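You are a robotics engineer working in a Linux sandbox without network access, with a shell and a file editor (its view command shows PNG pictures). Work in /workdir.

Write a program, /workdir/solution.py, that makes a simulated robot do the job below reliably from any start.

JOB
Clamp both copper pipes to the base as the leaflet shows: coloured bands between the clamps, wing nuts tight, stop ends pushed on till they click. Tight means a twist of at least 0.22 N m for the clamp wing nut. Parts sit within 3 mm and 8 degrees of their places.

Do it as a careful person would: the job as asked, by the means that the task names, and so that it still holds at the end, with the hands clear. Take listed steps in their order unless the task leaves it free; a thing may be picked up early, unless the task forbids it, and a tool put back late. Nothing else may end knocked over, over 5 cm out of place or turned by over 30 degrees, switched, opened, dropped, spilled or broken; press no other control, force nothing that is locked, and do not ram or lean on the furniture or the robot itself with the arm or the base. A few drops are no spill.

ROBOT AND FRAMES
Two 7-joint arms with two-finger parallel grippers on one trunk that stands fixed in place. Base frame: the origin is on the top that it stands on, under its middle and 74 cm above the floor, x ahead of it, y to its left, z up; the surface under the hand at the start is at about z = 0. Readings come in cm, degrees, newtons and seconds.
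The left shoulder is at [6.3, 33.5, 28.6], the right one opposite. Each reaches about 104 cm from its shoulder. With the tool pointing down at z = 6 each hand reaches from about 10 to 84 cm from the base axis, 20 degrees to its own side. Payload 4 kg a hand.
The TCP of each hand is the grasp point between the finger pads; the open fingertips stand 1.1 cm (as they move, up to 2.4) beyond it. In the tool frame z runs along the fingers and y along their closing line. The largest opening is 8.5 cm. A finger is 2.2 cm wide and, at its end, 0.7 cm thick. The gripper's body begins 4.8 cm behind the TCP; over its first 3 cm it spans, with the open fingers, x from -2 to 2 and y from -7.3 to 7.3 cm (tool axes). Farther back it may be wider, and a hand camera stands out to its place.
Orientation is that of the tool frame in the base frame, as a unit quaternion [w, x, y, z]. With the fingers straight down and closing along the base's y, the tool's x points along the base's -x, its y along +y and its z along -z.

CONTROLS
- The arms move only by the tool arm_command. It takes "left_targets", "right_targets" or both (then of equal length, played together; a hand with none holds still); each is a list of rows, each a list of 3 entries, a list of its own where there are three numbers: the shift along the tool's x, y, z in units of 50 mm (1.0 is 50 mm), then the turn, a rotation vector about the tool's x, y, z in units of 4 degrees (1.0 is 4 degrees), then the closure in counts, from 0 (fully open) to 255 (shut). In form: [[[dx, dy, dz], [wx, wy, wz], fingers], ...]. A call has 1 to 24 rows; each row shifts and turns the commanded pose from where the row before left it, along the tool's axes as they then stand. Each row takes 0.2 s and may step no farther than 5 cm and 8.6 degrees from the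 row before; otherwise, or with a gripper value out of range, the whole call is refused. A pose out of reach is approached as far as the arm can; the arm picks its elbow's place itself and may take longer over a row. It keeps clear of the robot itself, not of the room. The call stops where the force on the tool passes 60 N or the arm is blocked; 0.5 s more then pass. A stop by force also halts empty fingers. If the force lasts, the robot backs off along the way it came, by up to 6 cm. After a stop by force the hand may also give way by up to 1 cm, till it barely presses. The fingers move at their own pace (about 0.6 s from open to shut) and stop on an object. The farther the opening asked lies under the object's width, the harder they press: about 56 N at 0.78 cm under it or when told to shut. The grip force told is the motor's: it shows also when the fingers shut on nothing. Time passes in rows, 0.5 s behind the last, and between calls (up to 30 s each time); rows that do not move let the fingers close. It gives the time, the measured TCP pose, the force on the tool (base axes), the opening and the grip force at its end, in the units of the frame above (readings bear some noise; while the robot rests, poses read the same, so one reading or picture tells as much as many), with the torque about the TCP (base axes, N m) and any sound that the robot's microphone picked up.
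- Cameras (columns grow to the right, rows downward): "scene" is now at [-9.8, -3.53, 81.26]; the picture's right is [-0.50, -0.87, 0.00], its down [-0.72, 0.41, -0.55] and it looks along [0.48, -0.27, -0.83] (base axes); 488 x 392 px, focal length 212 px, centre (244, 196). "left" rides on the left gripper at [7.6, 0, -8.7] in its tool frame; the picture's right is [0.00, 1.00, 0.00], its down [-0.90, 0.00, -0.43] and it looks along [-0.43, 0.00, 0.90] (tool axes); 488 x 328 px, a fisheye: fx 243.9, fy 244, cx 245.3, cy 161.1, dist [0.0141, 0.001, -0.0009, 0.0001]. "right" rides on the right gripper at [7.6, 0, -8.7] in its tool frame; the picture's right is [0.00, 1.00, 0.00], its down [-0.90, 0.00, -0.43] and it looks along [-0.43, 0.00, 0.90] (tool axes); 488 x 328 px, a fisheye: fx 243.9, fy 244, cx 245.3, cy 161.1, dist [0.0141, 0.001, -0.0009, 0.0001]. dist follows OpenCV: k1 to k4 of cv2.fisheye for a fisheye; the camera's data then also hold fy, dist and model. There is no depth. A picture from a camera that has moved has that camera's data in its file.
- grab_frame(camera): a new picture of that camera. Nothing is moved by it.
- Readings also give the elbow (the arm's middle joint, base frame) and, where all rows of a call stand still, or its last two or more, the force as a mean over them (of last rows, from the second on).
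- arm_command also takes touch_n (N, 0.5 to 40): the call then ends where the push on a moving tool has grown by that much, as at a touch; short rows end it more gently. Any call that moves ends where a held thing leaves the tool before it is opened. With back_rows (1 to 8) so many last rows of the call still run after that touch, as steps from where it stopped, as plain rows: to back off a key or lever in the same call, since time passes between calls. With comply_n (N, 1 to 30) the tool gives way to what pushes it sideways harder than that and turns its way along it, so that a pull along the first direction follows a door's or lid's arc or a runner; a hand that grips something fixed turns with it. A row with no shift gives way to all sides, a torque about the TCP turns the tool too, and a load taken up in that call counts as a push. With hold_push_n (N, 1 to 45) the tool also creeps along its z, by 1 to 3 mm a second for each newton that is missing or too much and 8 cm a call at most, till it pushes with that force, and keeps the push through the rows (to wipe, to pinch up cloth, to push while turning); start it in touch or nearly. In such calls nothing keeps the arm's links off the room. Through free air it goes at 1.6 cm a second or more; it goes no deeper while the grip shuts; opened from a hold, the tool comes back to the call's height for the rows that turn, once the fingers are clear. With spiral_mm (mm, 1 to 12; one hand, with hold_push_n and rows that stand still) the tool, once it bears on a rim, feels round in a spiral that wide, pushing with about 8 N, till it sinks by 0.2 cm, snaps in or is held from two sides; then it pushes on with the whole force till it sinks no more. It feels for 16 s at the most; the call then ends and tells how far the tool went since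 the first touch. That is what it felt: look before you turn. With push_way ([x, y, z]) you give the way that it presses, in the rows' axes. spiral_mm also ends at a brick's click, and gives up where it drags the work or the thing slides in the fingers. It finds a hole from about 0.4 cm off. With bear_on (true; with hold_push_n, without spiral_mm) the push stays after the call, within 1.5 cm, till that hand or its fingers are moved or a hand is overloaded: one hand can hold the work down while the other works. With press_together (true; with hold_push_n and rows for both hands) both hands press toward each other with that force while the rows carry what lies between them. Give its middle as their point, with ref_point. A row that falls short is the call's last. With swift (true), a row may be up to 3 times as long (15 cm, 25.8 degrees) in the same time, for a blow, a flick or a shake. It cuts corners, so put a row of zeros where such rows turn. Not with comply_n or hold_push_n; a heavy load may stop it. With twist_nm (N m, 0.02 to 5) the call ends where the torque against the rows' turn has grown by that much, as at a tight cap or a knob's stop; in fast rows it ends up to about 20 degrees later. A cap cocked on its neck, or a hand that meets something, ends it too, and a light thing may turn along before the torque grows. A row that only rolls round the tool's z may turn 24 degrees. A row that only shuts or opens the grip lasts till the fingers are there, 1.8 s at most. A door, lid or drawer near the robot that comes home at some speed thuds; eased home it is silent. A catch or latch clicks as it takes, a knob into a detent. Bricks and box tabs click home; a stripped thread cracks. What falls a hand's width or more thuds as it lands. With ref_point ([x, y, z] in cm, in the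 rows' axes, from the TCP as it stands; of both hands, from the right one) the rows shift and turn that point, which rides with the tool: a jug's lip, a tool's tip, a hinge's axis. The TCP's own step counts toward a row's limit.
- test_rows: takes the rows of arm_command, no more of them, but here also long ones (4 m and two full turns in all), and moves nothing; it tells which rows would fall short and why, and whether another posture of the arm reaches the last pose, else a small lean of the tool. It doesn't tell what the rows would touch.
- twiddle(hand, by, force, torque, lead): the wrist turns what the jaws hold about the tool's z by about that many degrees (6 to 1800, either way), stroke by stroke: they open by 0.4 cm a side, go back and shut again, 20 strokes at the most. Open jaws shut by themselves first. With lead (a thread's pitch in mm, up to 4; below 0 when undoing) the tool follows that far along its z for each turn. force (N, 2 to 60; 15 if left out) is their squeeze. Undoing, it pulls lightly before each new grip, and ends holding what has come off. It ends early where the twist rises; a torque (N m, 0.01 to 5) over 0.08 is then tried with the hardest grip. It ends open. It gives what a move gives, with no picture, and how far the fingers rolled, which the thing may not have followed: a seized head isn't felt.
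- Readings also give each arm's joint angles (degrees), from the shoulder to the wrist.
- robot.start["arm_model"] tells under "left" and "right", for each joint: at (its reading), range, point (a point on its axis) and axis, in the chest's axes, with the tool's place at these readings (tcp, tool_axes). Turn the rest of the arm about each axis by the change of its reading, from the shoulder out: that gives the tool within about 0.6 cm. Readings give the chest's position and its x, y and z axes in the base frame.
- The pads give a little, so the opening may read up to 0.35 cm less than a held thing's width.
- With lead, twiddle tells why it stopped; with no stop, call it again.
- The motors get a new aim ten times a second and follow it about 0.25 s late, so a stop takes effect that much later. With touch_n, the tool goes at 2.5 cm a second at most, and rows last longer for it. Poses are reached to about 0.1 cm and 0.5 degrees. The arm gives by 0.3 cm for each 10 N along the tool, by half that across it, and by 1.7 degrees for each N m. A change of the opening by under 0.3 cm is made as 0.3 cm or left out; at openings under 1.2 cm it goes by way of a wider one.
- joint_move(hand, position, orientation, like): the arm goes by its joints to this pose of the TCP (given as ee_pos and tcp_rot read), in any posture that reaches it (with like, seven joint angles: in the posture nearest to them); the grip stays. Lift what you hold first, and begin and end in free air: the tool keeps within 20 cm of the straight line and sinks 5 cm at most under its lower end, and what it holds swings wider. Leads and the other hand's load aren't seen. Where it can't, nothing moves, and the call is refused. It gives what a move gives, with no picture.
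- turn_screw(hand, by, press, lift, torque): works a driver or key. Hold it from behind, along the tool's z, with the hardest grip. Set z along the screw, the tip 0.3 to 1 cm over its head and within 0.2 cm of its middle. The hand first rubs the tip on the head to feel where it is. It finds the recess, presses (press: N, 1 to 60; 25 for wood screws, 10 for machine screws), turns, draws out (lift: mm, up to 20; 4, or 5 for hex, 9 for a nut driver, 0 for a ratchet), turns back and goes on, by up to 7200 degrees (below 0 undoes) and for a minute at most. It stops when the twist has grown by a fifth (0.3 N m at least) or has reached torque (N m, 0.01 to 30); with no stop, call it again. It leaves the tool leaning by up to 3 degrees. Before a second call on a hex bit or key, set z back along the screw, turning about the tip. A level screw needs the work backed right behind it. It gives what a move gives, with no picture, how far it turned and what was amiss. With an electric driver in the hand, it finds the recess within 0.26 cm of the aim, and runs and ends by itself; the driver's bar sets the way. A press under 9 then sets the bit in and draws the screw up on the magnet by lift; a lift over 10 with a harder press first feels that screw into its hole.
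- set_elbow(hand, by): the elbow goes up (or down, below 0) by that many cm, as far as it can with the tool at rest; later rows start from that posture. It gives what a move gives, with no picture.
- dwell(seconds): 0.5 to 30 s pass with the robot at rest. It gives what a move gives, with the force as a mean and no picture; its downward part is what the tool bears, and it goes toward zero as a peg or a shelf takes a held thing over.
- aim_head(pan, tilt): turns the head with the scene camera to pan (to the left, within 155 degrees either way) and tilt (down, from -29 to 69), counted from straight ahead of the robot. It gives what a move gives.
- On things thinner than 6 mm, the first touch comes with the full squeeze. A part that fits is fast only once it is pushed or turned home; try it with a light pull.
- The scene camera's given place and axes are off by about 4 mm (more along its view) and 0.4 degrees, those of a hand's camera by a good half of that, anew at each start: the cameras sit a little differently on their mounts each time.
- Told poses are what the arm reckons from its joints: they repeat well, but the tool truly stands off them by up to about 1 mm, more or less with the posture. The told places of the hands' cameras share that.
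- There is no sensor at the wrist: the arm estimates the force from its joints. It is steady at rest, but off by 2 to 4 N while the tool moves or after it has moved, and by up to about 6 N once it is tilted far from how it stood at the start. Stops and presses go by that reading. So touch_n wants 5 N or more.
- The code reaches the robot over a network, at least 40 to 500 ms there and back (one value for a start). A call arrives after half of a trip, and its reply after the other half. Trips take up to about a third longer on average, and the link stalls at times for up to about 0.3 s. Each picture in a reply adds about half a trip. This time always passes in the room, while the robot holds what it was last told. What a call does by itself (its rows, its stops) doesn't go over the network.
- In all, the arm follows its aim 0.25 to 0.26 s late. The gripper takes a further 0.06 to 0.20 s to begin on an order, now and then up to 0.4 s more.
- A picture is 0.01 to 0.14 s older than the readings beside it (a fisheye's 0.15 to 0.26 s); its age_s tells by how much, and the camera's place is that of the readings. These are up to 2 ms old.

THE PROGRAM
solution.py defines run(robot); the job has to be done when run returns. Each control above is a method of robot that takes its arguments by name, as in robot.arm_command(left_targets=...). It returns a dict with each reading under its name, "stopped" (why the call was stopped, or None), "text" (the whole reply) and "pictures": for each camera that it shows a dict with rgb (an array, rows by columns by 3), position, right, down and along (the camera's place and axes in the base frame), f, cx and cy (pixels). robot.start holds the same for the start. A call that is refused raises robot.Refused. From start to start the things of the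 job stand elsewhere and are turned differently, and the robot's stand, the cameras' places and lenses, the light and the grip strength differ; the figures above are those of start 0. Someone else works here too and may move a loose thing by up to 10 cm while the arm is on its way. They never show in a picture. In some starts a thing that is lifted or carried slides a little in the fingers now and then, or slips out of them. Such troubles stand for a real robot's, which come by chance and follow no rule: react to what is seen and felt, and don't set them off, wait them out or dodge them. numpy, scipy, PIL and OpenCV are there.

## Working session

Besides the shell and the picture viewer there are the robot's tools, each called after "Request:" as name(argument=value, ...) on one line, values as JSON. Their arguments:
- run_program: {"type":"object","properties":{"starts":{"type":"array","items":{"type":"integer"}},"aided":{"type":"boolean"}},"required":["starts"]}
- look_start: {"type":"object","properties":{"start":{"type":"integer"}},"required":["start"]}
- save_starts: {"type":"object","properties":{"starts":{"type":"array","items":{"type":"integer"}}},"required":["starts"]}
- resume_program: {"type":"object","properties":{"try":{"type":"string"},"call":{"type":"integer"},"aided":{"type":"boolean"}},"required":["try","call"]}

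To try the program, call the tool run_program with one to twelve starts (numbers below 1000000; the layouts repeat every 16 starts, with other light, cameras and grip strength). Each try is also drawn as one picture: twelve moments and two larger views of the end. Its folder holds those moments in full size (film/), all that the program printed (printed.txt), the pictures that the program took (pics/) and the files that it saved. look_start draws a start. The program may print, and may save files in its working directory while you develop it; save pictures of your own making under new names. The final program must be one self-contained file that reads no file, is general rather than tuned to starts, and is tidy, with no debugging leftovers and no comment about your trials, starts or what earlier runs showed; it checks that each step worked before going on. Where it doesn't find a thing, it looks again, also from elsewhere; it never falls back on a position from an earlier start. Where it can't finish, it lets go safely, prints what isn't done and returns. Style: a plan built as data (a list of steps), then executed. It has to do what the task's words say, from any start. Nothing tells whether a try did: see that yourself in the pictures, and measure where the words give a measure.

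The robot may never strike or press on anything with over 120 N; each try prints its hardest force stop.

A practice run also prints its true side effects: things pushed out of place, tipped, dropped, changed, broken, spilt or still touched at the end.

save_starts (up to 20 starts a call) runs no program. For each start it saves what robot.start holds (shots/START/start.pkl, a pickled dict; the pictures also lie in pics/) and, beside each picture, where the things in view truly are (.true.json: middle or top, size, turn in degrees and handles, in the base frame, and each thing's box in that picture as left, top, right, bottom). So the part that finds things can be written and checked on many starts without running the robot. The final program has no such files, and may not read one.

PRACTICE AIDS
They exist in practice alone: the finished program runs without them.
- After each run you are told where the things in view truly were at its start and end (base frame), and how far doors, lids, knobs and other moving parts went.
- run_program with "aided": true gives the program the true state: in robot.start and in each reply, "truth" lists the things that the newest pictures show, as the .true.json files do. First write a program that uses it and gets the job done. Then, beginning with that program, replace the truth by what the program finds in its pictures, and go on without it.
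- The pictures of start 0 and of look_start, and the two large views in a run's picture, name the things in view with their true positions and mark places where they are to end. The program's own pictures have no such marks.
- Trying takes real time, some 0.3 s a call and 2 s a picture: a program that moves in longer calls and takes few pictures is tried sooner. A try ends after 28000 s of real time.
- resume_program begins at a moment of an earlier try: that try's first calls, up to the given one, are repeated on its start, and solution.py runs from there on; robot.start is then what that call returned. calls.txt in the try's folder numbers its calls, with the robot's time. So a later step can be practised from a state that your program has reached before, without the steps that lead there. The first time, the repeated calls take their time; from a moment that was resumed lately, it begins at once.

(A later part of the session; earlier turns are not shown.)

```bash
cd /workdir && cat dev/k1.py dev/k2.py dev/e8.py dev/e10.py dev/e11.py dev/e12.py dev/e13.py dev/e14.py
```

```text
# ---- collision model (dev)
def box(T, centre, size):
    return T @ pose(centre), np.array(size, float) / 2
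class Boxes:
    def __init__(self, boxes):
        frames = np.array([b[0] for b in boxes])
        self.axes = frames[:, :3, :3].transpose(1, 0, 2).reshape(3, -1)
        self.offset = np.einsum('mi,mij->mj', frames[:, :3, 3], frames[:, :3, :3])
        self.half = np.array([b[1] for b in boxes])
    def distance(self, points):
        d = np.abs((points @ self.axes).reshape(*points.shape[:-1], -1, 3) - self.offset) - self.half
        return (np.linalg.norm(np.maximum(d, 0), axis=-1) + np.minimum(d.max(-1), 0)).min(-1)
def hand_spheres(opening):
    h, r = opening / 2, reach(opening)
    S = [(x, s * (h + .37), r - z, .4) for s in (-1, 1) for x in (-.7, 0, .7) for z in (.4, 1.4, 2.6)]
    S += [(0, s * (h + 1.2), r - 4.6, 1.4) for s in (-1, 1)] + [(0, s * (2 + h * .7), -5, 2.2) for s in (-1, 1)]
    S += [(0, 0, -8.8, 4), (0, 0, -12, 4.2), (7.8, 0, -9.8, 2.2), (-4.6, 0, -13.5, 2.8), (5.5, -2.8, -15.5, 2.6), (5.5, 2.8, -15.5, 2.6), (0, 0, -17, 4.9), (0, 0, -22, 4.9)]
    return np.array(S)
def spheres(chain, q, opening):
    points, _, T = chain.forward(q)
    S = hand_spheres(opening)
    f = np.array([.5, .75, 1])[:, None]
    P = np.concatenate([S[:, :3] @ T[:, :3, :3].transpose(0, 2, 1) + T[:, None, :3, 3], points[:, None, 1] * (1 - f) + points[:, None, 3] * f, points[:, None, 3] * (1 - f * 1.33 + .33) + points[:, None, 5] * (f * 1.33 - .33)], 1)
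    return P, np.r_[S[:, 3], 5.5, 6, 7, 5.5, 5.5, 6.2]
I4 = np.eye(4)
def room(base):
    B = [box(I4, (0, 0, -50), (400, 400, 100)), box(I4, (0, 0, 4), (11, 11, 8)), box(I4, (2, 0, 9), (12, 5.6, 6)),
         box(pose((-1, 0, 10), turn((0, -7, 0))), (0, 0, 40), (7, 7, 80)), box(I4, (6, 33, 14), (9.5, 9.5, 28)), box(I4, (6, -33, 14), (9.5, 9.5, 28)),
         box(pose((base[0] + 21, base[1], 0), turn((0, 36, 0))), (10, 0, 16), (20, 54, 34))]
    return B
def clear(b, h, Q, opening, boxes):
    P, r = spheres(b.ch[h], Q, opening)
    return (boxes.distance(P) - r).min(1)
def go(b, h, T, then=(), opening=None, W=None, dry=False):
    c = b.ch[h]; o = b.last[h + '_opening'] if opening is None else opening
    Q = c.postures(T, (0, -25, 25, -50, 50, -80, 80)); assert len(Q), 'no posture'
    W = W or b.world; cost = .3 * np.abs(Q[:, 2]) + .2 * np.abs(Q[:, 4]) + .3 * np.abs(Q - b.q(h)).max(1) + 50 * (Q[:, 5] < 0); q = Q
    for G in [T] + list(then):
        q, ok = c.solve(G, q); cost += 1e4 * ~ok + 5 * np.maximum(0, 15 - c.margin(q)) + 1e3 * (c.margin(q) < 2)
    cost += 1e3 * (clear(b, h, Q, o, W) < 0)
    q = Q[cost.argmin()]; q0 = b.q(h)
    line = lambda a, e: a + np.linspace(0, 1, 20)[1:, None] * (e - a)
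    best = (clear(b, h, line(q0, q), o, b.sky).min(), [q])
    if dry or cost.min() > 900: print('cost', cost.min(), np.round(q), 'path', best[0]); assert cost.min() < 900
    if dry: return
    if best[0] < 0:
        rng = np.random.default_rng(0); found = []
        for i in range(150):
            v = (q0 + q) / 2 + rng.normal(0, [15, 25, 10, 25, 10, 25, 0])
            if c.margin(v) > 5 and clear(b, h, np.vstack([line(q0, v), line(v, q)]), o, b.sky).min() > 0: found.append((np.abs(v - q0).max() + np.abs(q - v).max(), i, v))
        assert found, 'no path'
        v = min(found)[2]; b.jump(h, c.forward(v)[2][0], v)
    b.jump(h, T, q)
def setup(robot, base=(33, -18)):
    b = Bot(robot); b.world = Boxes(room(base)); b.sky = Boxes(room(base) + [box(I4, (0, 0, 1.8), (400, 400, 3.6)), box(I4, (base[0], base[1], 3), (9, 16, 8))])
    for h in b.g: b.g[h] = counts(robot.start[h + '_opening'])
    return b
def watch(target, yaw, pitch, d):
    c, s = cs(pitch); z = az(yaw) * c - Z * s; R = frame(z, -Z)
    R = R @ turn((0, 8, 0))
    return pose(np.array(target, float) - z * d - R @ CAM, R)
PARK = {'left': pose([25, 62, 30], DOWN), 'right': pose([25, -62, 30], DOWN)}
def spy(b, h, target, yaw, pitch=35, d=22):
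    o = 'left' if h == 'right' else 'right'; P2, r2 = spheres(b.ch[o], b.q(o), 8.5)
    for dy in (0, 15, -15, 30, -30, 45, -45, 60, -60, 90, -90):
        for dp in (0, 12, 24):
            T = watch(target, yaw + dy, pitch + dp, d); Q = b.ch[h].postures(T, (0, -25, 25, -50, 50, -80, 80))
            Q = Q[(b.ch[h].margin(Q) > 6) & (Q[:, 5] > 0)] if len(Q) else Q
            if len(Q):
                P, r = spheres(b.ch[h], Q, 8.5)
                gap = (np.linalg.norm(P[:, :, None] - P2[:, None], axis=-1) - r[:, None] - r2).min((1, 2))
                if ((clear(b, h, Q, 8.5, b.sky) > 0) & (gap > 2)).any():
                    print('spy', yaw + dy, pitch + dp); return go(b, h, T)
    assert 0
def near(r, name, p):
    L = truth(r, name)
    return min(L, key=lambda t: np.linalg.norm(np.array(t[0])[:len(p)] - p))
def best(b, h, Ts):
    c = b.ch[h]; out = []
    for T in Ts:
        Q = c.postures(T, (0, -25, 25))
        out.append(min([np.abs(q - b.q(h)).max() + abs(q[2]) + 1e3 * (c.margin(q) < 8 or q[5] < 0) + 1e3 * (clear(b, h, q, 8, b.world)[0] < -.2) for q in Q] + [1e4]))
    return Ts[int(np.argmin(out))]
FLIP = pose((0, 0, 0), turn((0, 0, 180)))
def pick(b, h, T, width, wide, name):
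    T = best(b, h, [T, T @ FLIP])
    go(b, h, up(T, 9), [T]); b.grip(h, counts(wide)); b.grab(h, 'pre' + name, .5)
    b.move(h, up(T, 2), tag=''); b.exact(h, T, 2); b.grip(h, counts(width - .7)); b.move(h, up(T, 10))
    return T
def put(b, h, T, P, Q, name, wide, gap):
    S = Q @ np.linalg.inv(P) @ T
    S = best(b, h, [S, Q @ FLIP @ np.linalg.inv(P) @ T] if 'pipe' not in name else [S])
    go(b, h, up(S, gap + 3), [S]); b.move(h, up(S, gap), tag=''); b.exact(h, up(S, gap), 2)
    r = b.grab(h, 'hover' + name); c = near(r, name, Q[:3, 3] + Z * (gap + 1)); print('  hover', c)
    if 'pipe' not in name: b.exact(h, shifted(b.aim[h], np.r_[Q[:2, 3] - c[0][:2], 0]), 2)
    b.move(h, up(b.aim[h], -gap - .4), touch_n=7, step=.4); print('  want z', S[2, 3].round(2))
    b.grab(h, 'down' + name, .5); b.grip(h, counts(wide)); b.move(h, up(b.pose(h), 9), tag=''); print('  put', near(b.grab(h, 'after' + name, .5), name, Q[:3, 3] + Z))
def flat(x, y, z, yaw): return pose((x, y, z), turn((0, 0, yaw)))

def roll(b, h, deg, per=20, dz=0, **k):
    n = int(np.ceil(abs(deg) / per))
    b.call('arm_command', **{h + '_targets': [[[0, 0, dz / n / 5], [0, 0, deg / n / 4], b.g[h]]] * n}, **k); b.say(h, 'roll%d' % deg); b.aim[h] = b.pose(h)
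def peek(b, *names):
    r = b.grab('scene', wait=0); show(r, *names); return r
def run(robot):
    b = setup(robot); h = 'left'
    x, y, yaw = 20.7, -18.8, 41
    T = pick(b, h, tool([x, y, .2], -Z, az(yaw), 7.5), 7.5, 8.5, 'plate')
    put(b, h, T, flat(x, y, 0, yaw), flat(33, -24, 3.75, 90), 'plate', 8.5, 2.45)
    C = np.array([34.5, 6.7, 0]); u = az(-60)
    T = tool(C - u * .35 + Z * .1, -Z, u, 3.9)
    go(b, h, up(T, 9), [T]); b.grip(h, counts(5.2)); b.move(h, up(T, 1)); b.exact(h, T, 2); b.grip(h, counts(3.2))
    b.move(h, up(T, 3)); u = az(-133); C = np.array([36, 12, 0]); T = tool(C - u * .35 + Z * .1, -Z, u, 3.9)
    b.move(h, up(T, 3)); b.move(h, T); b.grip(h, counts(5.2)); b.move(h, up(T, 8))
    cen, yaw, tilt = near(b.grab(h), 'nut', C); C = np.array([cen[0], cen[1], 0]); u = az(yaw + 90)
    c, s = cs(40); z = -Z * c + u * s; x = -u * c - Z * s
    T = tool(C - u * .45 + Z * .12 - x, z, x, 3.9)
    go(b, h, up(T, 8), [T]); b.move(h, up(T, 1)); b.exact(h, T, 2); b.grip(h, counts(3.2)); b.move(h, up(T, 10))
    c, s = cs(53); T2 = tool(C + Z * 1.0, -Z * c + u * s, u * c + Z * s, 3.9)
    go(b, h, up(T2, 10), [T2]); b.move(h, up(T2, .7)); b.move(h, up(T2, -.6), touch_n=5, step=.2); b.grip(h, counts(5.2)); b.move(h, up(T2, 8))
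    cen, yaw, tilt = near(b.grab(h, 'up'), 'nut', C); print(cen, yaw, tilt)
    T = pick(b, h, tool([cen[0], cen[1], .5], -Z, az(yaw + 90), 3.9), 3.9, 5.2, 'nut')
    S = tool([33, -12.05, 6.1], -Z, az(90), 3.9)
    go(b, h, up(S, 4), [S]); b.move(h, up(S, .6)); b.exact(h, up(S, .6), 2); r = b.grab(h, 'hovernut'); show(r, 'nut', 'base')
    cen = near(r, 'nut', [33, -12, 7])[0]
    b.exact(h, shifted(b.aim[h], [33 - cen[0], -12 - cen[1], 0]), 2)
    b.move(h, up(b.aim[h], -1.6), touch_n=6, step=.1); show(b.grab(h, 'downnut'), 'nut', 'base')
    b.save()
def run(robot):
    b = setup(robot); h = 'left'; b.g[h] = G = counts(3.0); O = counts(5.2)
    def rows(deg, n, g, dz=0): return [[[0, 0, dz / n / 5], [0, 0, deg / n / 4], g]] * n
    def call(tag, R, **k):
        b.call('arm_command', **{h + '_targets': R}, **k); b.say(h, tag)
    call('push', rows(0, 1, G, .15) + rows(0, 1, G))
    call('first', rows(90, 8, G, .03))
    for k in range(13):
        call('turn%d' % k, rows(180, 12, G, .0625), twist_nm=.45)
        stop = b.last['stopped']
        if stop or k > 8: peek(b, 'nut', 'base')
        if stop or k == 12: break
        call('back', rows(0, 1, O) + rows(-180, 10, O) + rows(0, 1, O) + rows(0, 1, G))
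def run(robot):
    b = setup(robot); h = 'left'; b.g[h] = G = counts(3.0); O = counts(5.2)
    def rows(deg, n, g, dz=0): return [[[0, 0, dz / n / 5], [0, 0, deg / n / 4], g]] * n
    def call(tag, R, **k):
        b.call('arm_command', **{h + '_targets': R}, **k); b.say(h, tag)
    call('back', rows(0, 1, O) + rows(-180, 10, O, -.5) + rows(0, 1, O) + rows(0, 1, G))
    for k in range(3):
        call('turn%d' % k, rows(180, 12, G, .03), twist_nm=.45)
        stop = b.last['stopped']
        peek(b, 'nut', 'base')
        if stop or k == 2: break
        call('back', rows(0, 1, O) + rows(-180, 10, O) + rows(0, 1, O) + rows(0, 1, G))
    for k in range(5):
        call('more', rows(4, 2, G) + rows(0, 3, G)); peek(b, 'nut', 'base')
def run(robot):
    b = setup(robot); h = 'left'; b.g[h] = G = 255; O = counts(5.2)
    def rows(deg, n, g, dz=0): return [[[0, 0, dz / n / 5], [0, 0, deg / n / 4], g]] * n
    b.call('arm_command', left_targets=rows(0, 1, O) + rows(-90, 8, O, -.1) + rows(0, 1, G)); b.say(h)
    print([b.call('dwell', seconds=.5)['left_ft_torque'][2] for _ in range(2)])
    for k in range(20):
        b.call('arm_command', left_targets=rows(8, 2, G)); heard = b.last.get('heard')
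        M = [b.call('dwell', seconds=.5)['left_ft_torque'][2] for _ in range(2)]
        r = b.grab('scene', wait=0); n = near(r, 'nut', [33, -12]); base = truth(r, 'base')[0]
        print(k, M, b.last['left_wrist_force'], round(turn_of(b.pose(h)[:3, :3] @ DOWN)[2], 1), b.last['left_opening'], n[1], base[1], heard)
        if abs(base[1] + 90) > 12: break
    b.grab(h)
def run(robot):
    b = setup(robot); h = 'left'; b.g[h] = 255
    b.grip(h, counts(5.2)); b.move(h, up(b.pose(h), 8))
    x, y, yaw = 14.6, -5.9, 73
    T = tool([x, y, .5], -Z, az(yaw), 3.05)
    go(b, h, up(T, 9), [T]); b.grip(h, counts(4.6)); b.grab(h, 'pre'); b.move(h, up(T, 2)); b.exact(h, T, 2); b.grip(h, 255); b.move(h, up(T, 10)); b.grab(h, 'held')
    S = tool([31.13, -1.6 + 1.4 + .6, 2.62 - 1.53 + .5], -Z, Y, 3.05)
    go(b, h, up(S, 8), [S]); b.move(h, S); b.exact(h, S, 2); r = b.grab(h, 'before'); show(r, 'stop', 'red b')
    b.grip('right', counts(.8))
    B = tool([31.13, -30.2 - 1.1 - .5, 1.2], unit(-Z + Y * .3), -Y, 0)
    go(b, 'right', up(B, 8), [B]); b.move('right', B); b.grab('right', 'brace')
    b.move('right', shifted(B, Y * 1.0), step=.1, touch_n=5); show(b.grab('right', 'brace'), 'base', 'red b')
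    for k in range(20):
        b.move(h, shifted(b.aim[h], -Y * .25), still=2, tag=''); r = b.last
        g = b.grab('scene', wait=0)
        print(k, r['left_ee_pos'], r['left_wrist_force'], r['right_wrist_force'][1], near(g, 'stop', [31, -1])[0], truth(g, 'red b')[0][0][1], r.get('heard'), r['stopped'])
        if r['left_wrist_force'][1] > 50 or r['stopped']: break
    b.grab(h, 'after'); b.save()
def run(robot):
    b = setup(robot); h = 'left'; b.g[h] = 255
    def tell():
        r = b.last; g = b.grab('scene', wait=0)
        print(r['right_wrist_force'], r['right_ee_pos'], truth(g, 'stop')[0], truth(g, 'red b')[0][0][1])
    S = b.aim[h]
    b.move(h, shifted(S, -Y * 5.3), step=.25, still=2); tell()
    b.call('dwell', seconds=.5); b.say(h, 'dwell')
    b.move(h, shifted(S, -Y * 2.9), step=.5); b.grip(h, counts(4.5)); b.move(h, up(b.aim[h], 8)); r = b.grab(h); show(r, 'stop', 'red b')
    c, s = cs(45); e = near(r, 'stop', [31, -2])[0]
    b.grip(h, counts(.6))
    P = tool([e[0], e[1] + 1.4 + .3 + 1.1 * c, 2.2], -Z * c - Y * s, Z, 0)
    go(b, h, up(P, 7), [P]); b.move(h, P); b.grab(h)
    for k in range(6):
        b.move(h, shifted(b.aim[h], -Y * .6), step=.2, still=2); tell()
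        if b.last['stopped'] or b.last['left_wrist_force'][1] > 50: break
    b.grab(h)
```

View /workdir/start0/pics/000_scene.png

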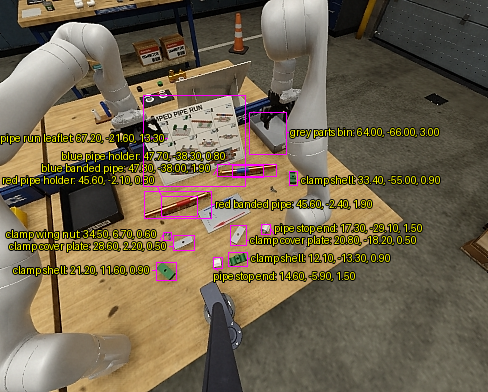

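```bash
cd /workdir && ls *.png *.py /tmp/*.png 2>/dev/null | head -80; ls runs/003_start0 runs/004_start0 runs/004_start0/pics | head -60
```

```text
crop.py
mont.py
solution.py
up.py
runs/003_start0:
calls.txt
film
film.png
log.pkl
pics
printed.txt
solution.py

runs/004_start0:
calls.txt
film
film.png
log.pkl
pics
printed.txt
solution.py

runs/004_start0/pics:
000_left.json
000_left.png
000_right.json
000_right.png
000_scene.json
000_scene.png
030_left.json
030_left.png
038_left.json
038_left.png
040_left.json
040_left.png
043_left.json
043_left.png
045_left.json
045_left.png
047_left.json
047_left.png
050_left.json
050_left.png
052_left.json
052_left.png
055_left.json
055_left.png
064_left.json
064_left.png
069_left.json
069_left.png
074_left.json
074_left.png
079_left.json
079_left.png
084_left.json
084_left.png
089_left.json
089_left.png
093_left.json
093_left.png
098_left.json
098_left.png
103_left.json
```

```bash
cd /workdir && ls /tmp | head -50; ls runs/003_start0/pics/*.png | head -40; cat up.py mont.py crop.py; cat runs/003_start0/printed.txt | head -30
```

```text
bash_jobs.1000
bash_tool_830bff56-12ab-426f-aa84-fc0acbda6b55
dbg.py
log.pkl
o1
o2
t.py
things.pkl
trace.txt
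runs/003_start0/pics/000_left.png
runs/003_start0/pics/000_right.png
runs/003_start0/pics/000_scene.png
runs/003_start0/pics/003_left.png
runs/003_start0/pics/005_left.png
runs/003_start0/pics/008_left.png
runs/003_start0/pics/010_left.png
runs/003_start0/pics/013_left.png
runs/003_start0/pics/015_left.png
runs/003_start0/pics/017_left.png
runs/003_start0/pics/019_left.png
runs/003_start0/pics/022_left.png
runs/003_start0/pics/024_left.png
runs/003_start0/pics/026_left.png
runs/003_start0/pics/029_left.png
runs/003_start0/pics/033_left.png
runs/003_start0/pics/035_left.png
runs/003_start0/pics/037_left.png
runs/003_start0/pics/040_left.png
runs/003_start0/pics/042_left.png
runs/003_start0/pics/044_left.png
import sys, cv2
# up.py in out scale [x0 y0 x1 y1]
im=cv2.imread(sys.argv[1]); s=float(sys.argv[3])
if len(sys.argv)>4:
    x0,y0,x1,y1=map(int,sys.argv[4:8]); im=im[y0:y1,x0:x1]
cv2.imwrite(sys.argv[2],cv2.resize(im,None,fx=s,fy=s,interpolation=cv2.INTER_CUBIC))
import sys, cv2, numpy as np
# mont.py out cols scale rot180 files...
out,cols,sc,rot=sys.argv[1],int(sys.argv[2]),float(sys.argv[3]),int(sys.argv[4])
ims=[]
for f in sys.argv[5:]:
    im=cv2.imread(f)
    if rot and 'scene' not in f: im=im[::-1,::-1]
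    im=cv2.resize(im,(int(488*sc),int(328*sc)),interpolation=cv2.INTER_CUBIC if sc>1 else cv2.INTER_AREA)
    cv2.putText(im,f.split('/')[-1][:-4],(4,14),0,0.5,(0,255,255),1)
    ims.append(im)
while len(ims)%cols: ims.append(ims[0]*0)
cv2.imwrite(out,np.vstack([np.hstack(ims[i:i+cols]) for i in range(0,len(ims),cols)]))
import sys, cv2, numpy as np
# crop.py out cols scale  file:x0,y0,w,h ...   (coords in the 180-rotated picture for hand cams)
out,cols,sc=sys.argv[1],int(sys.argv[2]),float(sys.argv[3])
ims=[]
for a in sys.argv[4:]:
    f,b=a.split(':'); x,y,w,h=map(int,b.split(','))
    im=cv2.imread(f)
    if 'scene' not in f and 'film' not in f: im=im[::-1,::-1]
    im=np.pad(im,((0,400),(0,400),(0,0)))[y:y+h,x:x+w]
    ims.append(cv2.resize(im,None,fx=sc,fy=sc,interpolation=cv2.INTER_CUBIC))
H=max(i.shape[0] for i in ims);W=max(i.shape[1] for i in ims)
ims=[np.pad(i,((0,H-i.shape[0]),(0,W-i.shape[1]),(0,0))) for i in ims]
while len(ims)%cols: ims.append(ims[0]*0)
cv2.imwrite(out,np.vstack([np.hstack(ims[i:i+cols]) for i in range(0,len(ims),cols)]))
dict_keys(['stopped', 'text', 't', 'left_ee_pos', 'left_tcp_rot', 'left_wrist_force', 'left_ft_torque', 'left_opening', 'left_grasp_force', 'left_joint angles', 'left_elbow', 'right_ee_pos', 'right_tcp_rot', 'right_wrist_force', 'right_ft_torque', 'right_opening', 'right_grasp_force', 'right_joint angles', 'right_elbow', 'chest position', 'chest axes', 'head pan, tilt', 'truth', 'pictures', 'arm_model'])
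[{'name': 'clamp shell', 'centre': [12.1, -13.3, 0.9], 'size': [3.0, 6.7, 1.8], 'yaw': 170.0, 'tilt': 0, 'foot_top_z': [0.0, 1.8]}, {'name': 'clamp shell', 'centre': [21.2, 11.6, 0.9], 'size': [3.0, 6.7, 1.8], 'yaw': -66.0, 'tilt': 180, 'foot_top_z': [0.0, 1.8]}, {'name': 'clamp cover plate', 'centre': [28.6, 2.2, 0.5], 'size': [3.0, 7.5, 1.0], 'yaw': -2.0, 'tilt': 0, 'foot_top_z': [0.0, 1.1]}, {'name': 'clamp shell', 'centre': [33.4, -55.0, 0.9], 'size': [3.0, 6.7, 1.8], 'yaw': -123.0, 'tilt': 0, 'foot_top_z': [0.0, 1.8]}, {'name': 'clamp shell', 'centre': [15.3, -42.8, 0.9], 'size': [3.0, 6.7, 1.8], 'yaw': -63.0, 'tilt': 180, 'foot_top_z': [0.0, 1.8]}, {'name': 'clamp cover plate', 'centre': [20.8, -18.2, 0.5], 'size': [3.0, 7.5, 1.0], 'yaw': 31.0, 'tilt': 0, 'foot_top_z': [0.0, 1.1]}, {'name': 'red banded pipe', 'centre': [45.6, -2.4, 1.9], 'size': [2.5, 2.9, 28.6], 'yaw': -96.0, 'tilt': 90, 'foot_top_z': [0.6, 3.1]}, {'name': 'blue banded pipe', 'centre': [47.8, -38.0, 1.9], 'size': [2.5, 2.9, 28.6], 'yaw': -110.0, 'tilt': 90, 'foot_top_z': [0.6, 3.1]}, {'name': 'clamp wing nut', 'centre': [34.5, 6.7, 0.6], 'size': [3.9, 1.6, 2.2], 'yaw': -150.0, 'tilt': 113, 'foot_top_z': [-0.5, 1.8]}, {'name': 'clamp wing nut', 'centre': [32.3, -43.1, 0.6], 'size': [3.9, 1.6, 2.2], 'yaw': 5.0, 'tilt': 113, 'foot_top_z': [-0.5, 1.8]}, {'name': 'pipe stop end', 'centre': [14.6, -5.9, 1.5], 'size': [3.0, 3.0, 2.8], 'yaw': 73.0, 'tilt': 90, 'foot_top_z': [0.0, 3.1]}, {'name': 'pipe stop end', 'centre': [17.3, -29.1, 1.5], 'size': [3.0, 3.0, 2.8], 'yaw': 124.0, 'tilt': 90, 'foot_top_z': [0.0, 3.1]}, {'name': 'blue pipe holder', 'centre': [47.7, -38.3, 0.8], 'size': [15.0, 4.4, 1.6], 'yaw': -110.0, 'tilt': 0, 'foot_top_z': [0.0, 1.6]}, {'name': 'red pipe holder', 'centre': [45.6, -2.1, 0.8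], 'size': [15.0, 4.4, 1.6], 'yaw': -96.0, 'tilt': 0, 'foot_top_z': [0.0, 1.6]}, {'name': 'grey parts bin', 'centre': [64.0, -66.0, 3.0], 'size': [20.0, 26.0, 6.0], 'yaw': -90.0, 'tilt': 0, 'foot_top_z': [0.0, 6.0]}, {'name': 'pipe run leaflet', 'centre': [67.2, -21.6, 13.3], 'size': [42.0, 19.3, 26.5], 'yaw': -94.0, 'tilt': 0, 'foot_top_z': [0.0, 26.5]}]
left t 1.6 err [-0.1   0.01  0.04] 0.11 F [0.1, 0.3, 0.7] open 8.52 0.1 [37.6, 29.4, -18.4, 70.0, 9.1, 81.8, 124.9]
t: 1.6
left_ee_pos: [39.9, -4.99, 30.04]
left_tcp_rot: [0.001, 0.0, 1.0, 0.0]
left_wrist_force: [0.1, 0.3, 0.7]
left_ft_torque: [0.16, 0.02, -0.03]
left_opening: 8.52
left_grasp_force: 0.1
left_joint angles: [37.6, 29.4, -18.4, 70.0, 9.1, 81.8, 124.9]
left_elbow: [22.58, 20.9, 65.32]
right_ee_pos: [47.87, -51.72, 23.8]
right_tcp_rot: [0.001, 0.0, 1.0, 0.001]
right_wrist_force: [0.0, 0.0, 0.2]
right_ft_torque: [-0.01, -0.03, -0.01]
right_opening: 8.52
right_grasp_force: 0.0
right_joint angles: [0.8, 26.2, 37.7, 90.5, -17.0, 69.0, -139.9]
right_elbow: [24.88, -33.39, 66.19]
left joints allow a turn about the tool's z of: [80.0, -350.0]
chest position: [-0.0, 0.0, 28.58]
chest axes: [[1.0, 0.0, 0.0], [0.0, 1.0, 0.0], [0.0, 0.0, 1.0]]
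head pan, tilt: [-29.7, 56.4]
dict_keys(['stopped', 'text', 't', 'left_ee_pos', 'left_tcp_rot', 'left_wrist_force', 'left_ft_torque', 'left_opening', 'left_grasp_force', 'left_joint angles', 'left_elbow', 'right_ee_pos', 'right_tcp_rot', 'right_wrist_force', 'right_ft_torque', 'right_opening', 'right_grasp_force', 'right_joint angles', 'right_elbow', "left joints allow a turn about the tool's z of", 'chest position', 'chest axes', 'head pan, tilt', 'truth', 'pictures']) dict_keys([]) 0.7811994552612305
left t 3.5 err [ 0.07  0.03 -0.1 ] 0.5 F [-0.4, -2.0, 1.3] open 8.52 0.0 [42.9, 39.5, -4.3, 69.6, 35.5, 50.9, 116.4]
left t 4.9 err [-0.    0.02 -0.01] 0.26 F [0.8, -1.0, 1.3] open 8.52 0.0 [49.8, 50.7, -4.9, 47.5, 34.9, 62.9, 116.7]
left t 7.0 err [-0.1   1.78  0.08] 0.53 F [-0.6, -1.7, 0.1] open 8.52 0.0 [55.8, 71.1, -3.3, 3.0, 31.8, 84.7, 126.9]
left t 8.7 err [-0.19 11.53  0.03] 0.71 F [0.0, -0.7, 0.9] open 8.52 0.0 [56.0, 71.7, -3.2, 1.7, 31.8, 85.2, 127.1]
left t 10.4 err [ 3.43 10.79  6.36] 1.06 F [0.7, -0.9, 2.2] open 8.52 0.0 [56.7, 72.2, -2.9, 2.1, 32.0, 84.3, 125.9]
```

```bash
cd /workdir && python3 mont.py /tmp/m.png 4 0.6 1 $(ls runs/003_start0/pics/0[0-4]*_left.png | head -20)
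```

```text
(no output)
```

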